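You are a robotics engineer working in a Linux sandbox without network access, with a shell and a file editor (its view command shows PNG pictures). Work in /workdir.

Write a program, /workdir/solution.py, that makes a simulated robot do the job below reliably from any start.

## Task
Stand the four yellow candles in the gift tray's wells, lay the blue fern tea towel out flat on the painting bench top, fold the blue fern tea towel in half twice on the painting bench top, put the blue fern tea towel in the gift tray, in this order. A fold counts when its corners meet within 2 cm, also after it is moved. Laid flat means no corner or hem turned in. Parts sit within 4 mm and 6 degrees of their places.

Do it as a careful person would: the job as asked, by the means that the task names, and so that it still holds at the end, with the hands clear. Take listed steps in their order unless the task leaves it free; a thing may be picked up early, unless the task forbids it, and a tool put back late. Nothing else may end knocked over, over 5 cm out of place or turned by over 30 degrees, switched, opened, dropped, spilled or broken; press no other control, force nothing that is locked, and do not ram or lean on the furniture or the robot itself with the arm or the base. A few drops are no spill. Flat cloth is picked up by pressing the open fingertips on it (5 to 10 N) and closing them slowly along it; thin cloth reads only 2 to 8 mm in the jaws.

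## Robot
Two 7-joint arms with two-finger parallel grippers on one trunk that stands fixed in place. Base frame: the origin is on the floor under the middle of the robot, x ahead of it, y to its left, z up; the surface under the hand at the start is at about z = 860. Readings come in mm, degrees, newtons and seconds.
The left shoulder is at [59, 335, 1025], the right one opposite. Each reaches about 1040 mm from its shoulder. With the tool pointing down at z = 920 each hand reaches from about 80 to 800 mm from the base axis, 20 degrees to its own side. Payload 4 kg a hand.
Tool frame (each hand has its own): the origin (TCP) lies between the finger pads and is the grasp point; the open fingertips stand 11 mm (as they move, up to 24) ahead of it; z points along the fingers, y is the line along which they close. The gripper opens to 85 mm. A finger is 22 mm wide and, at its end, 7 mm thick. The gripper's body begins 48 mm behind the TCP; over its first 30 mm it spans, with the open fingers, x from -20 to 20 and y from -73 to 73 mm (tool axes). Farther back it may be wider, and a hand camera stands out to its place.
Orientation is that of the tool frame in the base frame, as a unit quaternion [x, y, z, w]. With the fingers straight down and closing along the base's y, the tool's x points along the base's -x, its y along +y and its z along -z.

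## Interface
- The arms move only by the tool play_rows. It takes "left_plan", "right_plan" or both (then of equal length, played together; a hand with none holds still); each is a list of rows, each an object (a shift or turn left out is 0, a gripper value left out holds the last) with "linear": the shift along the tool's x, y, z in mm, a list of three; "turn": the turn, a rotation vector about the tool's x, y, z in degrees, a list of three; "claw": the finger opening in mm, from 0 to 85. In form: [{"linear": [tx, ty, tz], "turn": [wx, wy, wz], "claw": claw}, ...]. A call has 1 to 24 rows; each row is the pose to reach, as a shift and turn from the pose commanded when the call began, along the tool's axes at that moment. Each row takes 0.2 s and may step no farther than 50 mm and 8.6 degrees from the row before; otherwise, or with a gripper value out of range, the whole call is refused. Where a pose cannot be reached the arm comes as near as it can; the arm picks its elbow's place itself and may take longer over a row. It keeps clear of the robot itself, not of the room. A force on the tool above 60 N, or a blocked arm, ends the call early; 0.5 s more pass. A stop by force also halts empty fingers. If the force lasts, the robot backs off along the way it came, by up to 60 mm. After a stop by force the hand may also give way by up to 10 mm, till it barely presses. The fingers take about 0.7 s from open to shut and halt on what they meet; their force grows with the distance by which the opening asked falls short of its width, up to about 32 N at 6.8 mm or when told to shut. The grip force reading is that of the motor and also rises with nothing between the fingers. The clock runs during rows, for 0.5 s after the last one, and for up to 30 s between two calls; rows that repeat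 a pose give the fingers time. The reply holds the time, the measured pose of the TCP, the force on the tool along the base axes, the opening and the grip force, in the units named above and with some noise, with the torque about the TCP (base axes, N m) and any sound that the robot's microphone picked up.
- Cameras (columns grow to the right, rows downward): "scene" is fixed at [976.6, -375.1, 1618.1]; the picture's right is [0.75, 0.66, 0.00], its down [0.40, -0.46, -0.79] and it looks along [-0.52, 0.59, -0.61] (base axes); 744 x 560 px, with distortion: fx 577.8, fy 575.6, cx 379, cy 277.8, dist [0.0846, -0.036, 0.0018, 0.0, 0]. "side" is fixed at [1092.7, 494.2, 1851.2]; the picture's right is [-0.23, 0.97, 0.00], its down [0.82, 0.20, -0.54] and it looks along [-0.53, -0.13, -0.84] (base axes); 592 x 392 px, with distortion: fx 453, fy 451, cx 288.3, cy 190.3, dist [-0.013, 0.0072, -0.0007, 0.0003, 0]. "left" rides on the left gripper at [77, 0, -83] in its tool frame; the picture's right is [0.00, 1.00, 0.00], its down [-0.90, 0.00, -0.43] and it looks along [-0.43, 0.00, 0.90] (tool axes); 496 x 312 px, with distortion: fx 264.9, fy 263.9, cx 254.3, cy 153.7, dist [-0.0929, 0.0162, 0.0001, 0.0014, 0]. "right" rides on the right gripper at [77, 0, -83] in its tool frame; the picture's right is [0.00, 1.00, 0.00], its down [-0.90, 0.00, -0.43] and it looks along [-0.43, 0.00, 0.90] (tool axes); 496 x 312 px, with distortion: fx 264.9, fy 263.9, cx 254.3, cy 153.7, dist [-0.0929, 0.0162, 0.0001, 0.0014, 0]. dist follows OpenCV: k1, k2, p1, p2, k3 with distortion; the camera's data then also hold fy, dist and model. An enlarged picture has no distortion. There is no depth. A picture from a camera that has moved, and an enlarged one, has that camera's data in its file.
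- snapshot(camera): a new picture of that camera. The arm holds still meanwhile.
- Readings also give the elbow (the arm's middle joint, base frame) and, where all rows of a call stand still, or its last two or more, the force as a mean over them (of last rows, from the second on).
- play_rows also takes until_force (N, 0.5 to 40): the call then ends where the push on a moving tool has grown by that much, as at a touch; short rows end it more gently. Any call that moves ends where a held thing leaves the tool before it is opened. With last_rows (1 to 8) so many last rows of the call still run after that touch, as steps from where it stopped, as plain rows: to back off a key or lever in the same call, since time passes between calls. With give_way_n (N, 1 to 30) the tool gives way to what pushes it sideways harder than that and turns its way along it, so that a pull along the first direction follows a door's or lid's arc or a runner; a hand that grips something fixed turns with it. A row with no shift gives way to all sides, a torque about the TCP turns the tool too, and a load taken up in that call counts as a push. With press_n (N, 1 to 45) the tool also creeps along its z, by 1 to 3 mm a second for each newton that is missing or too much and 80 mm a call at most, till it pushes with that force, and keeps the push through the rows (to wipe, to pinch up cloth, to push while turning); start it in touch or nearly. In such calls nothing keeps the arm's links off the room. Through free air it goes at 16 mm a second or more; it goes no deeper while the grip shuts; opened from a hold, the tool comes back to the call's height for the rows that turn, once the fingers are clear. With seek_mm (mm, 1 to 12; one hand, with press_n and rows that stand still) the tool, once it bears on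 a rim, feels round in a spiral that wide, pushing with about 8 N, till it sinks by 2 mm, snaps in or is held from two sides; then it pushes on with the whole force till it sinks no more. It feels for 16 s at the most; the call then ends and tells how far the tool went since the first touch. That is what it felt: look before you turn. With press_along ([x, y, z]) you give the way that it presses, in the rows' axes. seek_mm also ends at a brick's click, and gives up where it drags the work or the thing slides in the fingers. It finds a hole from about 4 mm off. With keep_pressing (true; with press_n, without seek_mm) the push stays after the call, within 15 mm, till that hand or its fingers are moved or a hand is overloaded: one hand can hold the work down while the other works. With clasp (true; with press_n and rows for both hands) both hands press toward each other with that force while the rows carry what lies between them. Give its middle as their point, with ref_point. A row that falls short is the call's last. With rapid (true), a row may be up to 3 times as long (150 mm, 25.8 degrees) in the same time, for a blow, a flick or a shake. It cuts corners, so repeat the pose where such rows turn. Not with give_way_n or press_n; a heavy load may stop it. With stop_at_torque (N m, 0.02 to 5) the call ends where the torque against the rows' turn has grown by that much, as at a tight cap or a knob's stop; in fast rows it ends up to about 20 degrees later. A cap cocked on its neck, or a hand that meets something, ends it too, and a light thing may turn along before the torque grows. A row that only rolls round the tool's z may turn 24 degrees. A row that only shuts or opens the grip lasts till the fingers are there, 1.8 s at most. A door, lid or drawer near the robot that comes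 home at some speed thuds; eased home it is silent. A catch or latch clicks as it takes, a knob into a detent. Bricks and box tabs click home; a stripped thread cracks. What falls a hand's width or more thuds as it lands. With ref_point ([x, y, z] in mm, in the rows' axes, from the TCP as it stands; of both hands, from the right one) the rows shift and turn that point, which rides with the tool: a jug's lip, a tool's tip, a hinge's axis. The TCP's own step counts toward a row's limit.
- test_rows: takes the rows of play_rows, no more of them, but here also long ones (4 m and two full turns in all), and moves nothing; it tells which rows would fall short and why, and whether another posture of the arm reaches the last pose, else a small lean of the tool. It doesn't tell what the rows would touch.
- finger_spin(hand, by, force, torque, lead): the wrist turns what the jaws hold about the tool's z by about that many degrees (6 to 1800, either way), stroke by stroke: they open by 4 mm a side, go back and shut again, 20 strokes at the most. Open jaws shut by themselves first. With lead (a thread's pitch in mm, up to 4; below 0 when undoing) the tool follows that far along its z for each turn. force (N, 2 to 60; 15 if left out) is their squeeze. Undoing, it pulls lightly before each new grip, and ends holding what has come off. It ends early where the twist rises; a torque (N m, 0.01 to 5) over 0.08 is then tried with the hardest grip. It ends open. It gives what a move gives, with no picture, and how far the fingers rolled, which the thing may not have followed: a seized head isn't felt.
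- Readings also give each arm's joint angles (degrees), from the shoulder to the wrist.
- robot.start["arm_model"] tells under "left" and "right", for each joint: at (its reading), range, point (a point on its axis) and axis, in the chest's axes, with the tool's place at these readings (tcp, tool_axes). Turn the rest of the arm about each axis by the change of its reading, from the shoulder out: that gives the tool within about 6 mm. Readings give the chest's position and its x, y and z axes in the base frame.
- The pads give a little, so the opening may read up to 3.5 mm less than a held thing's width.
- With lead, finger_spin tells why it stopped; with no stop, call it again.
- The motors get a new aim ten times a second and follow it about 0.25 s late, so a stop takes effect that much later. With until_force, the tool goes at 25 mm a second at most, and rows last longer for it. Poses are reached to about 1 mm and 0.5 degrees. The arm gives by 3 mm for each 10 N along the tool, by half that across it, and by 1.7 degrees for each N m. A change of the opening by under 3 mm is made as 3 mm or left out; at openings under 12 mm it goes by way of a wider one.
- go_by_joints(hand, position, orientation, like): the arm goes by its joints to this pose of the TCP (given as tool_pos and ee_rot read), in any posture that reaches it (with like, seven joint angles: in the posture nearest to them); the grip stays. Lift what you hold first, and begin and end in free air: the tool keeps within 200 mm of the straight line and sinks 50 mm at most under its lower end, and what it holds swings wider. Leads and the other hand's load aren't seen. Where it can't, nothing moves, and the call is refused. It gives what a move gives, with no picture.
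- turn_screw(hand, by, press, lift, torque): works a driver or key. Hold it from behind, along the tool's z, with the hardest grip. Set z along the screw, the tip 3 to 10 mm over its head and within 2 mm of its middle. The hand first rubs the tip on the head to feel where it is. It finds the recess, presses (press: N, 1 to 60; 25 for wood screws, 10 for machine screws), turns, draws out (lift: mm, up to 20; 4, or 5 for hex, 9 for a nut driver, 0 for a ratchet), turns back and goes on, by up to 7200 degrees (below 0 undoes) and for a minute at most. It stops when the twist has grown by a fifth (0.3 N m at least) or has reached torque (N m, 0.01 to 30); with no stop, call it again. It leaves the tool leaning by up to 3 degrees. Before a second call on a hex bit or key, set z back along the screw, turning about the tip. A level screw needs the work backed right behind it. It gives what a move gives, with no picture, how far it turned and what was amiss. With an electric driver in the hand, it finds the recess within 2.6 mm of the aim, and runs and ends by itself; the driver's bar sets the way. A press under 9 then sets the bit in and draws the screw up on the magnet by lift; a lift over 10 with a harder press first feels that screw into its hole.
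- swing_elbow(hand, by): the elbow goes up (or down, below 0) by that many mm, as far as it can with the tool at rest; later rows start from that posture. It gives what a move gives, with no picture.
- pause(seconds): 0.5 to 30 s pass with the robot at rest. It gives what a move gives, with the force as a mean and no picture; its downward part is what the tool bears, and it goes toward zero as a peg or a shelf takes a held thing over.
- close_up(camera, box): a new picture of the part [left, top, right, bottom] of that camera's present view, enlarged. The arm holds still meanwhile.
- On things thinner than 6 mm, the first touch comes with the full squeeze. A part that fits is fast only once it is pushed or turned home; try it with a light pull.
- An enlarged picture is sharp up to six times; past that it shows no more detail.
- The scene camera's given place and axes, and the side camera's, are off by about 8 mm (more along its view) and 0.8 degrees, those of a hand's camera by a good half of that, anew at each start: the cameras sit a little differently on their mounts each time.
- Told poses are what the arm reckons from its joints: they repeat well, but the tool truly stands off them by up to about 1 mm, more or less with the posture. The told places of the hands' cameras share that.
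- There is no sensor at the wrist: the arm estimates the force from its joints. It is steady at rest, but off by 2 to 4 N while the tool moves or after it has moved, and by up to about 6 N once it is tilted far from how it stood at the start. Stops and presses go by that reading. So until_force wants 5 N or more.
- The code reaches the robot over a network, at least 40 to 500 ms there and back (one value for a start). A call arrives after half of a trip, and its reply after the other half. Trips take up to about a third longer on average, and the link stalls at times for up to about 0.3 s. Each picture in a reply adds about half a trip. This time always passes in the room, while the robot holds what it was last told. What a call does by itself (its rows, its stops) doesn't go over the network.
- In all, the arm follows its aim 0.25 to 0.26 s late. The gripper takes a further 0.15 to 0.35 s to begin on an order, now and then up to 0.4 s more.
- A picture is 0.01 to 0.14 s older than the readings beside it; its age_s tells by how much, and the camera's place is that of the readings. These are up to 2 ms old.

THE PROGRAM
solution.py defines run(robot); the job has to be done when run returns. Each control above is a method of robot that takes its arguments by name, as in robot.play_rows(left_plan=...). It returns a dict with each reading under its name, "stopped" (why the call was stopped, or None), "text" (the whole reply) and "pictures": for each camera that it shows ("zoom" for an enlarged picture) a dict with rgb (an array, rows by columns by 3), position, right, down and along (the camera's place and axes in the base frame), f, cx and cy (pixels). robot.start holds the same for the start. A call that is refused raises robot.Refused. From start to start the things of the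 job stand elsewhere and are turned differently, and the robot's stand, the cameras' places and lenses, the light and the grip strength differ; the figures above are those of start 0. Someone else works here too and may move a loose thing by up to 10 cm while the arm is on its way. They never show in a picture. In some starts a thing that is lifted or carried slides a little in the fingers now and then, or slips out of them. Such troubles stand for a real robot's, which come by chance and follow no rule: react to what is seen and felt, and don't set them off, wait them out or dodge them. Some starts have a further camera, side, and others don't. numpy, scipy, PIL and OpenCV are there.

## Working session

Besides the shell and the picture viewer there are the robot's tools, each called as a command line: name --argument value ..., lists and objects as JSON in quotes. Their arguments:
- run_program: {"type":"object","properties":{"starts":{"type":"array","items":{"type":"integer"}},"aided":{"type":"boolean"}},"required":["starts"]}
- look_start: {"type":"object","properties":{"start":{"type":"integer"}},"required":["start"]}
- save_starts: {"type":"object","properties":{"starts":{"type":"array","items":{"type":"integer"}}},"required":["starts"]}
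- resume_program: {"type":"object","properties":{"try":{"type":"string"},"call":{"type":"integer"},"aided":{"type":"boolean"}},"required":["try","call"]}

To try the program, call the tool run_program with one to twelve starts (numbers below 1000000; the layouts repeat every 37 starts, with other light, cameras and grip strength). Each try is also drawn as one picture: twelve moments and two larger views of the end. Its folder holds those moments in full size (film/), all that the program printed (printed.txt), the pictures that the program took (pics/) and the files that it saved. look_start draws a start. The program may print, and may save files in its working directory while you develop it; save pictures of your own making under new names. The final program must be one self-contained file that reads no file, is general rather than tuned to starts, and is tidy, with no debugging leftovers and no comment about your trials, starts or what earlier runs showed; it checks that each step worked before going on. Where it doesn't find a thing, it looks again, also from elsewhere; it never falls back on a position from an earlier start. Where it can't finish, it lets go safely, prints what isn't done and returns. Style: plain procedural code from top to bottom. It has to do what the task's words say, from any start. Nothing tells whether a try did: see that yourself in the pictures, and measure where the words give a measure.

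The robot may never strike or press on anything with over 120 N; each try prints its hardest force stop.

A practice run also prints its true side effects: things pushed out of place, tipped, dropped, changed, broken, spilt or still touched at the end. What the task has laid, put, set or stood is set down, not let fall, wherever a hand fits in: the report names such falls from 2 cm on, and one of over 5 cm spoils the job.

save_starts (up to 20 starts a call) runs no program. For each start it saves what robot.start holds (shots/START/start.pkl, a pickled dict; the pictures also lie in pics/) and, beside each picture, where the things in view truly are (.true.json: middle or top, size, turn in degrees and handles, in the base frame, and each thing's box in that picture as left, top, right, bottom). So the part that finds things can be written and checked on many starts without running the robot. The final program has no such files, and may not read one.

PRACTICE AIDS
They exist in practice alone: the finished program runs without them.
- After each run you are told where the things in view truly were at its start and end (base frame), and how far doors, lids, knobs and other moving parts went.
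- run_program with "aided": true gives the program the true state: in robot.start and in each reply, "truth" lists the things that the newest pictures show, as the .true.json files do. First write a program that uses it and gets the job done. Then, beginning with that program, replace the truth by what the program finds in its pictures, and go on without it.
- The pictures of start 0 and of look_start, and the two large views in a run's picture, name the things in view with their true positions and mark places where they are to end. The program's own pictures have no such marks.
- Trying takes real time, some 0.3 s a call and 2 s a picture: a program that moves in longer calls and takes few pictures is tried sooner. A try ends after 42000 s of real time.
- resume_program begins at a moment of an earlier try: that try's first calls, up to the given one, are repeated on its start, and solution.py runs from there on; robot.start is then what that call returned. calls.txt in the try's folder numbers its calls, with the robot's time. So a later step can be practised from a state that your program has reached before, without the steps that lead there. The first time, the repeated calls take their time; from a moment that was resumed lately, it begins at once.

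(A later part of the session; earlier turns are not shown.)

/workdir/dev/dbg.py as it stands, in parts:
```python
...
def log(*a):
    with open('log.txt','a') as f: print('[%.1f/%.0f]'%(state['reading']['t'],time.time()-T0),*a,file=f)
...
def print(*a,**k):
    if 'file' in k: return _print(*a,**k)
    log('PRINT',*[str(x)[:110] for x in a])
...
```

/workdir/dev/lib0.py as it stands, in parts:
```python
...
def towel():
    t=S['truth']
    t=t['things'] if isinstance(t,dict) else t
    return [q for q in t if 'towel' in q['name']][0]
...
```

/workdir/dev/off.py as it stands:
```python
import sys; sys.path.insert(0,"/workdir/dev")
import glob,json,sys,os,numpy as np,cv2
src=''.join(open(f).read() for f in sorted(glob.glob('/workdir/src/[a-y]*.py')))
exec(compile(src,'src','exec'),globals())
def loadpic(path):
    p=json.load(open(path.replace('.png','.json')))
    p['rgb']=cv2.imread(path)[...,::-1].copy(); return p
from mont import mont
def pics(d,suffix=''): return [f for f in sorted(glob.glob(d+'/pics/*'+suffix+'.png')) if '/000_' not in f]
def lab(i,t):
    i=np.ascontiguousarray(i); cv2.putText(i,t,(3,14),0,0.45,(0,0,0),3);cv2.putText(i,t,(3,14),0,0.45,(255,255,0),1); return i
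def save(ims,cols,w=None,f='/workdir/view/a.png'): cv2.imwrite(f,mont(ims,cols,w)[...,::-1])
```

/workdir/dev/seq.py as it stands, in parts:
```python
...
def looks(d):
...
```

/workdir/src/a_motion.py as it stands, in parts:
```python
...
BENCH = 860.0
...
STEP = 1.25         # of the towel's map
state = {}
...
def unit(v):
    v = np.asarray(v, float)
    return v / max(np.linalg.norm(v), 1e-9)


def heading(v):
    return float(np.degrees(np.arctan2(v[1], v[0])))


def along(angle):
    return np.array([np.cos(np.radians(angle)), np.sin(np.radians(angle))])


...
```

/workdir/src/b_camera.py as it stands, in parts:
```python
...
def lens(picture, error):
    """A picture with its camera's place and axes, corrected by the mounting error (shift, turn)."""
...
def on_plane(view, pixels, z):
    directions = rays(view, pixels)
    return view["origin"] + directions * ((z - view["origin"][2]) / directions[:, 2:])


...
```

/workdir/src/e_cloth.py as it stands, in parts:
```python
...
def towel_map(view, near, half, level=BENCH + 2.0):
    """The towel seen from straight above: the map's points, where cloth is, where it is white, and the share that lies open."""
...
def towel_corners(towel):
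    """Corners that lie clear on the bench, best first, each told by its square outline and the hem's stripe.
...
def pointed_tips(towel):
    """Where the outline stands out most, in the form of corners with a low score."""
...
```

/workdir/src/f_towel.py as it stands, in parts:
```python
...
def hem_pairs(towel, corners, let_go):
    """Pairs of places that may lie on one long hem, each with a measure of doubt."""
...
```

View /workdir/view/a.png

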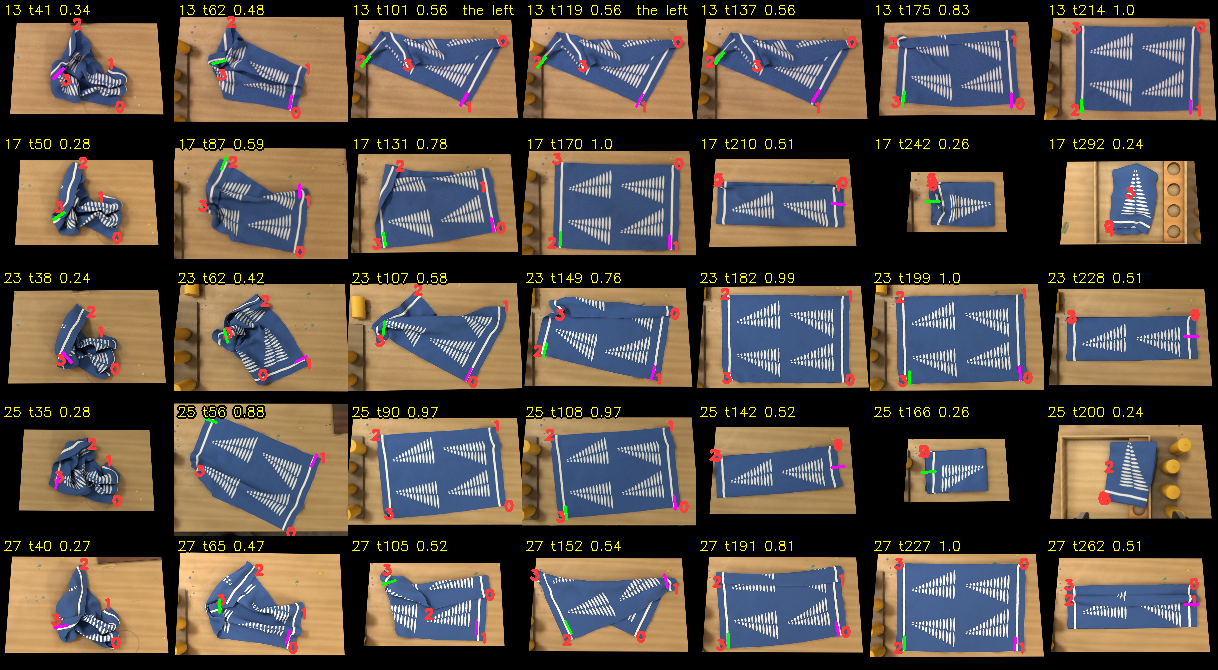

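```bash
cd /workdir && sed -n 1,60p dev/seq.py | head -50; cat > dev/k5.py <<'E'
exec(open('/workdir/dev/seq.py').read().split("if __name__")[0])
def mk(d):
    L=open(d+'/log.txt').read(); err=np.array(ast.literal_eval(re.findall(r'mounting_error -> (\[.*\])',L)[-1]))
    pl=np.array(ast.literal_eval(re.search(r'room (\[.*\])',L).group(1)))
    return err,pl
def crossed(towel,a,b):
    way=unit(b['place']-a['place']); inward=along(heading(way)+90); inward*=np.sign(inward@(a['short']+b['short']))
    off=towel['points']-a['place']; u,v=off@way,off@inward
    band=(u>45)&(u<np.linalg.norm(b['place']-a['place'])-45)&(v>0)&(v<16)
    return (band&towel['white']).sum()*STEP**2
for spec in sys.argv[1:]:
    d,idx=spec.split(':'); d='/workdir/runs/024_start'+d; err,pl=mk(d)
    state['edge']=pl[0]-160; state['place']=pl; state['missed']=[]
    ks=looks(d); fs=pics(d,'_zoom')[-len(ks):]
    for i in map(int,idx.split(',')):
        v=lens(loadpic(fs[i]),err); H,W=v['rgb'].shape[:2]; c=on_plane(v,[[W/2,H/2]],BENCH)[0][:2]
        t=towel_map(v,c,(260,300)); cs=towel_corners(t); q=np.array(ks[i]['q'])[:,:2]
        name=lambda c:(lambda dd:str(dd.argmin()) if dd.min()<40 else '?')(np.linalg.norm(q-c['place'],axis=1))
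        lg=[x['place'] for x in pointed_tips(t)]
        out={}
        for a,b,doubt in hem_pairs(t,[c for c in cs if c['score']>.6],lg):
            L=np.linalg.norm(a['place']-b['place'])
            if 255<L<465 and doubt<65:
                k=''.join(sorted(name(a)+name(b)))
                if doubt<out.get(k,(99,))[0]: out[k]=(round(doubt),round(L),round(crossed(t,a,b)))
        print(spec[:2],i,'%.2f'%t['open'],out)
E
python3 dev/k5.py 13:1,2,5 17:1,2 23:1,2,3 25:1 27:1,2,3,4 21:1,2 24:1 32:1,2,3,4,5,6,7 34:1,2,3,4,5,6,7 11:1,2
```

```text
# seq.py run_dir... : plan views of every towel look with true corners (digits) and next pinch points
exec(open('/workdir/dev/off.py').read())
import re,ast
def looks(d):
    L=open(d+'/log.txt').read().split('\n'); out=[]
    for l in L:
        if ' SEE ' in l: out.append({'t':l[1:l.index('.')],'pinch':[],'note':''})
        elif out and ' corners ' in l and 'Q' not in out[-1]:
            out[-1]['Q']=ast.literal_eval(l[l.index('[[' ):l.index(']]')+2]); out[-1]['open']=l.split('open ')[1].split()[0]
        elif out and ' pinch ' in l:
            out[-1]['pinch']+=[(h,float(x),float(y),float(a)) for h,x,y,a in re.findall(r'(left|right):\(\[([-\d.]+), ([-\d.]+)\],([-\d.]+)',l)]
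        elif out and 'PRINT' in l: out[-1]['note']+=l.split(':')[-1][:24]
    return out
def plan(f,k,half=(200,260),step=1.7,err=np.zeros(6)):
    v=lens(loadpic(f),err); H,W=v['rgb'].shape[:2]
    c=on_plane(v,[[W/2,H/2]],BENCH)[0]; P=grid(c,half,BENCH+2,step)
    im=np.ascontiguousarray(sample(v,v['rgb'],P)[::-1,::-1]); H,W=im.shape[:2]
    px=lambda p:(int(W-1-(p[1]-P[0,0,1])/step),int(H-1-(p[0]-P[0,0,0])/step))
    for i,q in enumerate(k.get('Q',[])): cv2.putText(im,str(i),tuple(np.add(px(q),(-4,4)).tolist()),0,0.45,(255,60,60),2)
    for h,x,y,a in k['pinch']:
        p=np.array([x,y]); cv2.line(im,px(p-20*along(a+90)),px(p+20*along(a+90)),(0,255,0) if h=='left' else (255,0,255),2)
    return lab(im,'%s t%s %s %s'%(f.split('/')[-3][9:],k['t'],k.get('open'),k['note']))
if __name__=='__main__':
    rows=[]; n=int(os.environ.get('N',6)); a=int(os.environ.get('A',0)); step=float(os.environ.get('STEPMM',1.9))
    for d in sys.argv[1:]:
        ks=looks(d); fs=pics(d,'_zoom')[-len(ks):] if not os.path.exists(d+'/zooms.txt') else [d+'/pics/%s_zoom.png'%x for x in open(d+'/zooms.txt').read().split()]
        r=[plan(f,k,step=step) for f,k in list(zip(fs,ks))[a:a+n]]
        rows+=r+[np.zeros((10,10,3),np.uint8)]*(n-len(r))
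    save(rows,n)Traceback (most recent call last):
  File "/workdir/dev/k5.py", line 17, in <module>
    t=towel_map(v,c,(260,300)); cs=towel_corners(t); q=np.array(ks[i]['q'])[:,:2]
                                                                ~~~~~^^^^^
KeyError: 'q'
```

```bash
cd /workdir && ls && ls src dev && wc -l src/*
```

```text
dev
pics
runs
shots
solution.py
src
start0
view
dev:
build.sh
c1.py
c2.py
c3.py
c4.py
c5.py
c6.py
c7.py
dbg.py
e1.py
e2.py
e3.py
e4.py
e5.py
e6.py
e7.py
e8.py
e9.py
geo.py
k1.py
k2.py
k3.py
k4.py
k5.py
lg.sh
lib0.py
mont.py
off.py
queue.txt
seq.py
summ.py
summ.txt
summ2.py
v1.py
x1.py
x2.py
x3.py
x4.py
x5.py
xlib.py
z.py
zm.py

src:
a_motion.py
b_camera.py
c_see.py
d_candles.py
e_cloth.py
f_towel.py
  241 src/a_motion.py
  163 src/b_camera.py
  158 src/c_see.py
  207 src/d_candles.py
  167 src/e_cloth.py
  397 src/f_towel.py
 1333 total
```

```bash
cd /workdir && cat src/a_motion.py src/b_camera.py
```

```text
from itertools import combinations

import cv2
import numpy as np
from scipy import ndimage
from scipy.optimize import least_squares
from scipy.spatial.transform import Rotation

HANDS = ("left", "right")
SHOULDER = {"left": np.array([60.0, 330.0, 1025.0]), "right": np.array([60.0, -330.0, 1025.0])}
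SIDE = {"left": 1.0, "right": -1.0}
UPPER_ARM, FOREARM, WRIST_TO_TIP = 420.8, 314.4, 333.5
TIP = 24.0          # the shut fingertips stand this far ahead of the TCP
REACH = 716.0       # shoulder to wrist, with a margin
EYE = np.array([77.0, 0.0, -83.0])      # the hand camera, in the axes of its tool
FINGER_DEPTH = 119.9     # from the hand camera to the open fingertips' inner corners, along its view
SLACK = np.array([18.0, 18.0, 6.0, 2.5, 2.5, 2.5])      # of a hand camera on its mount, in mm and degrees
UP = np.array([0.0, 0.0, 1.0])

BENCH = 860.0
TRAY_FLOOR, RACK, TRAY_RIM = BENCH + 12.0, BENCH + 24.0, BENCH + 34.0      # the rack is the strip with the wells
WELL_RADIUS, WELL_PITCH = 19.0, 58.5
CANDLE_RADIUS, CANDLE_LENGTH = 17.5, 60.0

TOWEL_LENGTH, TOWEL_WIDTH = 380.0, 250.0
STRIPE = 20.5       # from a short hem to the middle of its white stripe
PLEAT = 32.0        # from the fingertips to the hem that they hold
GATHER = 16.0       # a pinch draws the rest of the cloth this far toward the hem
OVERHANG = 40.0     # of the folded towel over the bench's edge, where it is taken by its faces
SCOOP = np.array([50.0, 0.0])       # the fingers' lean for that
STEP = 1.25         # of the towel's map

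state = {}


class GiveUp(Exception):
    """The job cannot be carried on."""


class Setback(Exception):
    """A step went wrong and has to be begun again."""


# ---------------------------------------------------------------- poses and motion
# A pose is (tip, yaw, tilt): the point between the shut fingertips, the heading of the
# hand's camera side, and the lean of the fingers from straight down as an (x, y) vector.

def unit(v):
    v = np.asarray(v, float)
    return v / max(np.linalg.norm(v), 1e-9)


def heading(v):
    return float(np.degrees(np.arctan2(v[1], v[0])))


def along(angle):
    return np.array([np.cos(np.radians(angle)), np.sin(np.radians(angle))])


def wrap(angle):
    return (angle + 180.0) % 360.0 - 180.0


def at(xy, z):
    return np.array([xy[0], xy[1], z], float)


def azimuth(hand, point):
    return heading(np.asarray(point[:2]) - SHOULDER[hand][:2])


def swing(tilt):
    return Rotation.from_rotvec(np.radians([tilt[1], -tilt[0], 0.0])).as_matrix()


def tool_axes(yaw, tilt):
    c, s = along(yaw)
    return swing(tilt) @ np.array([[c, s, 0.0], [s, -c, 0.0], [0.0, 0.0, -1.0]])


def reachable(hand, tip, tilt):
    """Whether the arm, elbow up, holds the fingertips there with that lean."""
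    lean = np.radians(np.linalg.norm(tilt))
    fingers = at(unit(tilt) * np.sin(lean), -np.cos(lean))
    wrist = tip - WRIST_TO_TIP * fingers - SHOULDER[hand]
    span = np.linalg.norm(wrist)
    if not 255.0 < span < REACH:
        return False
    bend = np.arccos((FOREARM ** 2 + span ** 2 - UPPER_ARM ** 2) / (2 * FOREARM * span))
    rise = np.arcsin(wrist[2] / span) - bend
    forearm = at(unit(wrist[:2]) * np.cos(rise), np.sin(rise))
    return forearm @ fingers > np.cos(np.radians(111.0))


def within_reach(hand, tip, tilt):
    """The lean, increased away from the shoulder as far as the reach needs it."""
    away = along(azimuth(hand, tip))
    for extra in np.arange(0.0, 90.0, 0.5):
        if reachable(hand, tip, tilt + extra * away):
            return tilt + extra * away
    return tilt


def keep(reply):
    if "left_tool_pos" in reply:
        state["reading"] = reply
    return reply


def reading(hand, name):
    return np.array(state["reading"][hand + "_" + name], float)


def tool_frame(hand):
    return reading(hand, "tool_pos"), Rotation.from_quat(reading(hand, "ee_rot")).as_matrix()


def pose_of(hand):
    tcp, axes = tool_frame(hand)
    tip = tcp + TIP * axes[:, 2]
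    tilt = unit(axes[:2, 2]) * np.degrees(np.arccos(np.clip(-axes[2, 2], -1.0, 1.0)))
    yaw = heading((swing(tilt).T @ axes)[:2, 0])
    return tip, near_yaw(hand, tip, yaw), tilt


def near_yaw(hand, tip, yaw):
    """The same heading, counted so that the wrist never rolls through its limit."""
    return azimuth(hand, tip) + wrap(yaw - azimuth(hand, tip))


def row_to(hand, tip, axes, claw):
    tcp, now = tool_frame(hand)
    row = {"linear": (now.T @ (tip - TIP * axes[:, 2] - tcp)).round(2).tolist(),
           "turn": np.degrees(Rotation.from_matrix(now.T @ axes).as_rotvec()).round(2).tolist()}
    if claw is not None:
        row["claw"] = float(np.clip(claw, 0.0, 85.0))
    return row


def to(tip=None, yaw=None, tilt=None, claw=None):
    """A waypoint; what is left out stays as it is."""
    return tip, yaw, tilt, claw


def move(robot, paths, speed=240.0, within=16.0, **options):
    """Move one or both hands through waypoints, in step. Returns whether a touch that was asked for ended it."""
    paths = {hand: path if isinstance(path, list) else [path] for hand, path in paths.items()}
    now = {hand: pose_of(hand) for hand in paths}
    steps = {hand: [] for hand in paths}
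    for index in range(max(len(path) for path in paths.values())):
        goals, claws = {}, {}
        for hand, path in paths.items():
            tip, yaw, tilt, claws[hand] = path[index] if index < len(path) else to()
            tip = now[hand][0] if tip is None else np.asarray(tip, float)
            yaw = now[hand][1] if yaw is None else near_yaw(hand, tip, yaw)
            tilt = now[hand][2] if tilt is None else np.zeros(2) + tilt
            goals[hand] = tip, yaw, within_reach(hand, tip, tilt)
        count = max(1, *(int(np.ceil(np.linalg.norm(goals[h][0] - now[h][0]) / (0.2 * speed))) for h in paths))
        while True:
            legs = {hand: leg(hand, now[hand], goals[hand], count) for hand in paths}
            if all(small_steps(frames) for frames in legs.values()) or count > 80:
                break
            count += 1
        for hand in paths:
            steps[hand] += [(tip, axes, claws[hand]) for tip, axes in legs[hand][1:]]
        now = goals
    total = len(steps[next(iter(paths))])
    size = int(np.ceil(total / np.ceil(total / 24)))
    for first in range(0, total, size):
        plans = {hand + "_plan": [row_to(hand, *step) for step in steps[hand][first:first + size]] for hand in paths}
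        stopped = keep(robot.play_rows(**plans, **options))["stopped"]
        if stopped and "as was asked" in stopped:
            return True
        if stopped:
            raise Setback(stopped)
        for hand in paths:
            if np.linalg.norm(pose_of(hand)[0] - steps[hand][:first + size][-1][0]) > within:
                raise Setback("the %s hand fell short" % hand)
    return False


def leg(hand, start, goal, count):
    frames = [(start[0], tool_axes(start[1], start[2]))]
    for k in range(1, count + 1):
        tip, yaw, tilt = (a + (b - a) * k / count for a, b in zip(start, goal))
        frames.append((tip, tool_axes(yaw, within_reach(hand, tip, tilt))))
    return frames


def small_steps(frames):
    for (tip_a, a), (tip_b, b) in zip(frames, frames[1:]):
        turn = np.degrees(np.arccos(np.clip((np.trace(a.T @ b) - 1) / 2, -1.0, 1.0)))
        if turn > 7.7 or np.linalg.norm(tip_b - TIP * b[:, 2] - tip_a + TIP * a[:, 2]) > 46.0:
            return False
    return True


def roll(robot, yaws):
    """Roll the hands about their own axes to these headings; quicker than a general turn."""
    turns = {hand: pose_of(hand)[1] - near_yaw(hand, pose_of(hand)[0], yaw) for hand, yaw in yaws.items()}
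    roll_by(robot, turns)


def roll_by(robot, turns):
    count = int(np.ceil(max(abs(turn) for turn in turns.values()) / 23.0))
    if count:
        keep(robot.play_rows(**{hand + "_plan": [{"turn": [0.0, 0.0, turn * k / count]} for k in range(1, count + 1)]
                                for hand, turn in turns.items()}))


def unwind_wrists(robot):
    """Bring both wrist rolls to the middle of their range."""
    roll_by(robot, {hand: -reading(hand, "joint angles")[6] * SIDE[hand] for hand in HANDS})


def rise(robot, hands, height):
    """Take the hands straight up to this height over the bench, where they are lower."""
    paths = {hand: to(at(pose_of(hand)[0], BENCH + height)) for hand in hands if pose_of(hand)[0][2] < BENCH + height - 5.0}
    if paths:
        move(robot, paths)


def parked(hand):
    return to([260.0, 680.0 * SIDE[hand], BENCH + 320.0], 40.0 * SIDE[hand], 0.0, 85.0)


def other(hand):
    return HANDS[1 - HANDS.index(hand)]


def grip(robot, hands, opening, **options):
    rows = [{"claw": float(opening)}]
    keep(robot.play_rows(**{hand + "_plan": rows for hand in hands}, **options))


def touch_down(robot, hand, lowest):
    """Lower the hand gently till it, or what it holds, bears on something. Returns the fingertips' height."""
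    move(robot, {hand: to(at(pose_of(hand)[0], lowest))}, speed=13.0, until_force=6.5)
    return pose_of(hand)[0][2]


# ---------------------------------------------------------------- the hand cameras

def lens(picture, error):
    """A picture with its camera's place and axes, corrected by the mounting error (shift, turn)."""
    axes = np.array([picture["right"], picture["down"], picture["along"]], float).T
    return {"rgb": picture["rgb"],
            "origin": np.array(picture["position"], float) + axes @ error[:3],
            "axes": axes @ Rotation.from_rotvec(np.radians(error[3:6])).as_matrix(),
            "matrix": np.array([[picture["f"], 0.0, picture["cx"]],
                                [0.0, picture.get("fy", picture["f"]), picture["cy"]], [0.0, 0.0, 1.0]]),
            "dist": np.array(picture.get("dist", [0.0] * 5), float)}


def project(view, points):
    """The pixels (column, row) at which these points are seen."""
    local = (np.asarray(points, float) - view["origin"]) @ view["axes"]
    depth = np.maximum(local[..., 2], 1e-3)
    x, y = local[..., 0] / depth, local[..., 1] / depth
    k1, k2, p1, p2 = view["dist"][:4]
    r2 = np.minimum(x * x + y * y, 2.5)
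    gain = 1.0 + k1 * r2 + k2 * r2 * r2
    bent = np.stack([x * gain + 2 * p1 * x * y + p2 * (r2 + 2 * x * x),
                     y * gain + p1 * (r2 + 2 * y * y) + 2 * p2 * x * y], -1)
    return bent * np.diag(view["matrix"])[:2] + view["matrix"][:2, 2]


def rays(view, pixels):
    flat = cv2.undistortPoints(np.asarray(pixels, float).reshape(-1, 1, 2), view["matrix"], view["dist"])[:, 0]
    directions = np.column_stack([flat, np.ones(len(flat))]) @ view["axes"].T
    return directions / np.linalg.norm(directions, axis=1, keepdims=True)


def on_plane(view, pixels, z):
    directions = rays(view, pixels)
    return view["origin"] + directions * ((z - view["origin"][2]) / directions[:, 2:])


def grid(centre, half, z, step):
    """Points on a level plane; the first index runs along x and the second along y."""
    half = np.zeros(2) + half
    x, y = (centre[k] + np.arange(-half[k], half[k] + step / 2, step) for k in (0, 1))
    return np.stack(np.broadcast_arrays(x[:, None], y[None, :], float(z)), -1)


def sample(view, image, points):
    """What the image of this view holds at a grid of points; 0 outside the picture."""
    pixels = np.clip(project(view, points), -9.0, 9999.0).astype(np.float32)
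    return cv2.remap(image, pixels[..., 0], pixels[..., 1], cv2.INTER_LINEAR)


def viewpoint(hand, target, distance, yaw=0.0, claw=85.0):
    """A waypoint from which the hand's camera sees the target, clear of the fingers."""
    away = along(azimuth(hand, target))
    for slant in np.arange(0.0, 60.0, 3.0):
        eye = target + distance * at(-away * np.sin(np.radians(slant)), np.cos(np.radians(slant)))
        tilt = 17.0 * along(yaw) + slant * away
        tip = eye + tool_axes(yaw, tilt) @ (TIP * UP - EYE)
        if reachable(hand, tip, tilt):
            break
    return to(tip, yaw, tilt, claw)


def take_picture(robot, hand):
    picture = keep(robot.snapshot(camera=hand))["pictures"][hand]
    state["lightest"][hand] = np.maximum(state["lightest"][hand], picture["rgb"].max(2))
    return picture


def snapshot(robot, hand):
    return lens(take_picture(robot, hand), state["error"][hand])


def close_up(robot, hand, target, half):
    """An enlarged picture of the square round the target."""
    tcp, axes = tool_frame(hand)
    view = dict(state["lens"][hand], origin=tcp + axes @ EYE, axes=axes @ state["lens"][hand]["axes"])
    rows, columns = view["rgb"].shape[:2]
    pixels = project(view, grid(target, half, target[2], 2 * np.min(half) / 4)).reshape(-1, 2)
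    low, high = pixels.min(0), pixels.max(0)
    size = np.array([columns, rows]) * np.clip(np.max((high - low) / [columns, rows]), 1 / 6, 0.95)
    low = np.clip((low + high - size) / 2, 0.0, [columns, rows] - size)
    reply = keep(robot.close_up(camera=hand, box=np.concatenate([low, low + size]).astype(int).tolist()))
    return lens(reply["pictures"]["zoom"], state["error"][hand])


def learn_lenses(robot):
    """Keep each hand camera's data in the axes of its tool."""
    state["error"] = {hand: np.zeros(6) for hand in HANDS}
    state["lens"], state["lightest"], state["finger row"] = {}, {}, {}
    for hand in HANDS:
        view = lens(robot.start["pictures"][hand], state["error"][hand])
        state["lens"][hand] = dict(view, axes=tool_frame(hand)[1].T @ view["axes"])
        state["lightest"][hand] = view["rgb"].max(2)


def matches(first, second, points):
    """Pixels of the same small marks in two views, found on the plane of these points."""
    images, seen = [], np.ones(points.shape[:2], np.uint8)
    for view in (first, second):
        grey = np.log(view["rgb"][..., 0].astype(np.float32) + 30.0)
        free = np.ones(grey.shape, np.uint8)
        free[int(0.6 * len(free)):] = 0
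        seen &= sample(view, free, points)
        detail = sample(view, grey, points)
        detail = cv2.GaussianBlur(detail, (0, 0), 1.2) - cv2.GaussianBlur(detail, (0, 0), 8.0)
        images.append((128.0 + 120.0 * np.tanh(3.0 * detail)).astype(np.uint8))
    distinct = cv2.cornerMinEigenVal(images[0], 9) > 2e-4
    marks = cv2.goodFeaturesToTrack(images[0], 200, 0.001, 9, mask=cv2.erode(seen, np.ones((21, 21))) & distinct, blockSize=9)
    pairs = []
    if marks is not None:
        there = cv2.calcOpticalFlowPyrLK(*images, marks, None, winSize=(17, 17), maxLevel=2)[0]
        back = cv2.calcOpticalFlowPyrLK(*images[::-1], there, None, winSize=(17, 17), maxLevel=2)[0]
        for a, b, c in zip(marks[:, 0], there[:, 0], back[:, 0]):
            if np.linalg.norm(c - a) < 0.3 and np.linalg.norm(b - a) < 30.0:
                patches = [cv2.getRectSubPix(image, (17, 17), p.tolist()) for image, p in zip(images, (a, b))]
                if cv2.matchTemplate(*patches, cv2.TM_CCOEFF_NORMED)[0, 0] > 0.85:
                    pairs.append([[a[1], a[0], 0.0], [b[1], b[0], 0.0]])
    places = points[0, 0] + np.reshape(pairs, (-1, 2, 3)) * (points[1, 0, 0] - points[0, 0, 0])
    return project(first, places[:, 0]), project(second, places[:, 1])


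def fingers_in(view, lightest):
    """How far forward of its told place the camera sits, and the row from which the fingers hide the view.

    The open fingers are what has stayed dark in all of this camera's pictures."""
    rows, columns = lightest.shape
    corner = np.array([columns // 4, rows * 5 // 9])
    light = cv2.resize(lightest[corner[1]:rows * 5 // 6, corner[0]:-corner[0]].astype(np.float32), None, fx=4, fy=4)
    dark = cv2.morphologyEx((light < np.percentile(light, [4, 70]) @ [0.6, 0.4]).astype(np.uint8), cv2.MORPH_OPEN, disc(8.0))
    blobs = ndimage.label(dark)[0]
    fingers = [corner + np.argwhere(blobs == np.bincount(side[side > 0], minlength=1).argmax())[:, ::-1] / 4.0
               for side in np.array_split(blobs[-1], 2)]
    tips = rays(view, [fingers[0][fingers[0][:, 0].argmax()], fingers[1][fingers[1][:, 0].argmin()]]) @ view["axes"]
    forward = FINGER_DEPTH - 85.0 / max(np.diff(tips[:, 0] / tips[:, 2])[0], 0.1)
    return forward * (abs(forward) < 14.0), min(finger[:, 1].min() for finger in fingers)


def mounting_error(pictures, expected, level, pair_up):
    """The error of a hand camera's mounting that brings the marks of all pictures together on a level plane."""
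    error = expected
    for scale in (6.0, 0.7):
        views = [lens(picture, error) for picture in pictures]
        pairs = [(i, j, *pair_up(views[i], views[j])) for i, j in combinations(range(len(views)), 2)]

        def misses(guess):
            views = [lens(picture, guess) for picture in pictures]
            gaps = [(on_plane(views[i], a, level) - on_plane(views[j], b, level))[:, :2].ravel() * 330.0 / (330.0 - guess[2])
                    for i, j, a, b in pairs if len(a)]
            return np.concatenate(gaps + [np.tile((guess - expected) / [40.0, 40.0, 10.0, 5.0, 5.0, 5.0], 10)])

        error = least_squares(misses, error, bounds=(expected - SLACK, expected + SLACK), loss="cauchy", f_scale=scale).x
    return error


def calibrate(robot, hand, target, pair_up, shifts=()):
    """Look at the target with the hand turned both ways, and from beside it, to learn how its camera sits."""
    pictures = []
    for yaw, shift in [(65.0, 0.0), *((0.0, shift) for shift in shifts), (-65.0, 0.0)]:
        move(robot, {hand: viewpoint(hand, target + [0.0, shift, 0.0], 330.0, yaw + azimuth(hand, target) / 2)})
        pictures.append(take_picture(robot, hand))
    forward, state["finger row"][hand] = fingers_in(state["lens"][hand], state["lightest"][hand])
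    state["error"][hand] = mounting_error(pictures, np.array([0.0, 0.0, forward, 0.0, 0.0, 0.0]), target[2], pair_up)
```

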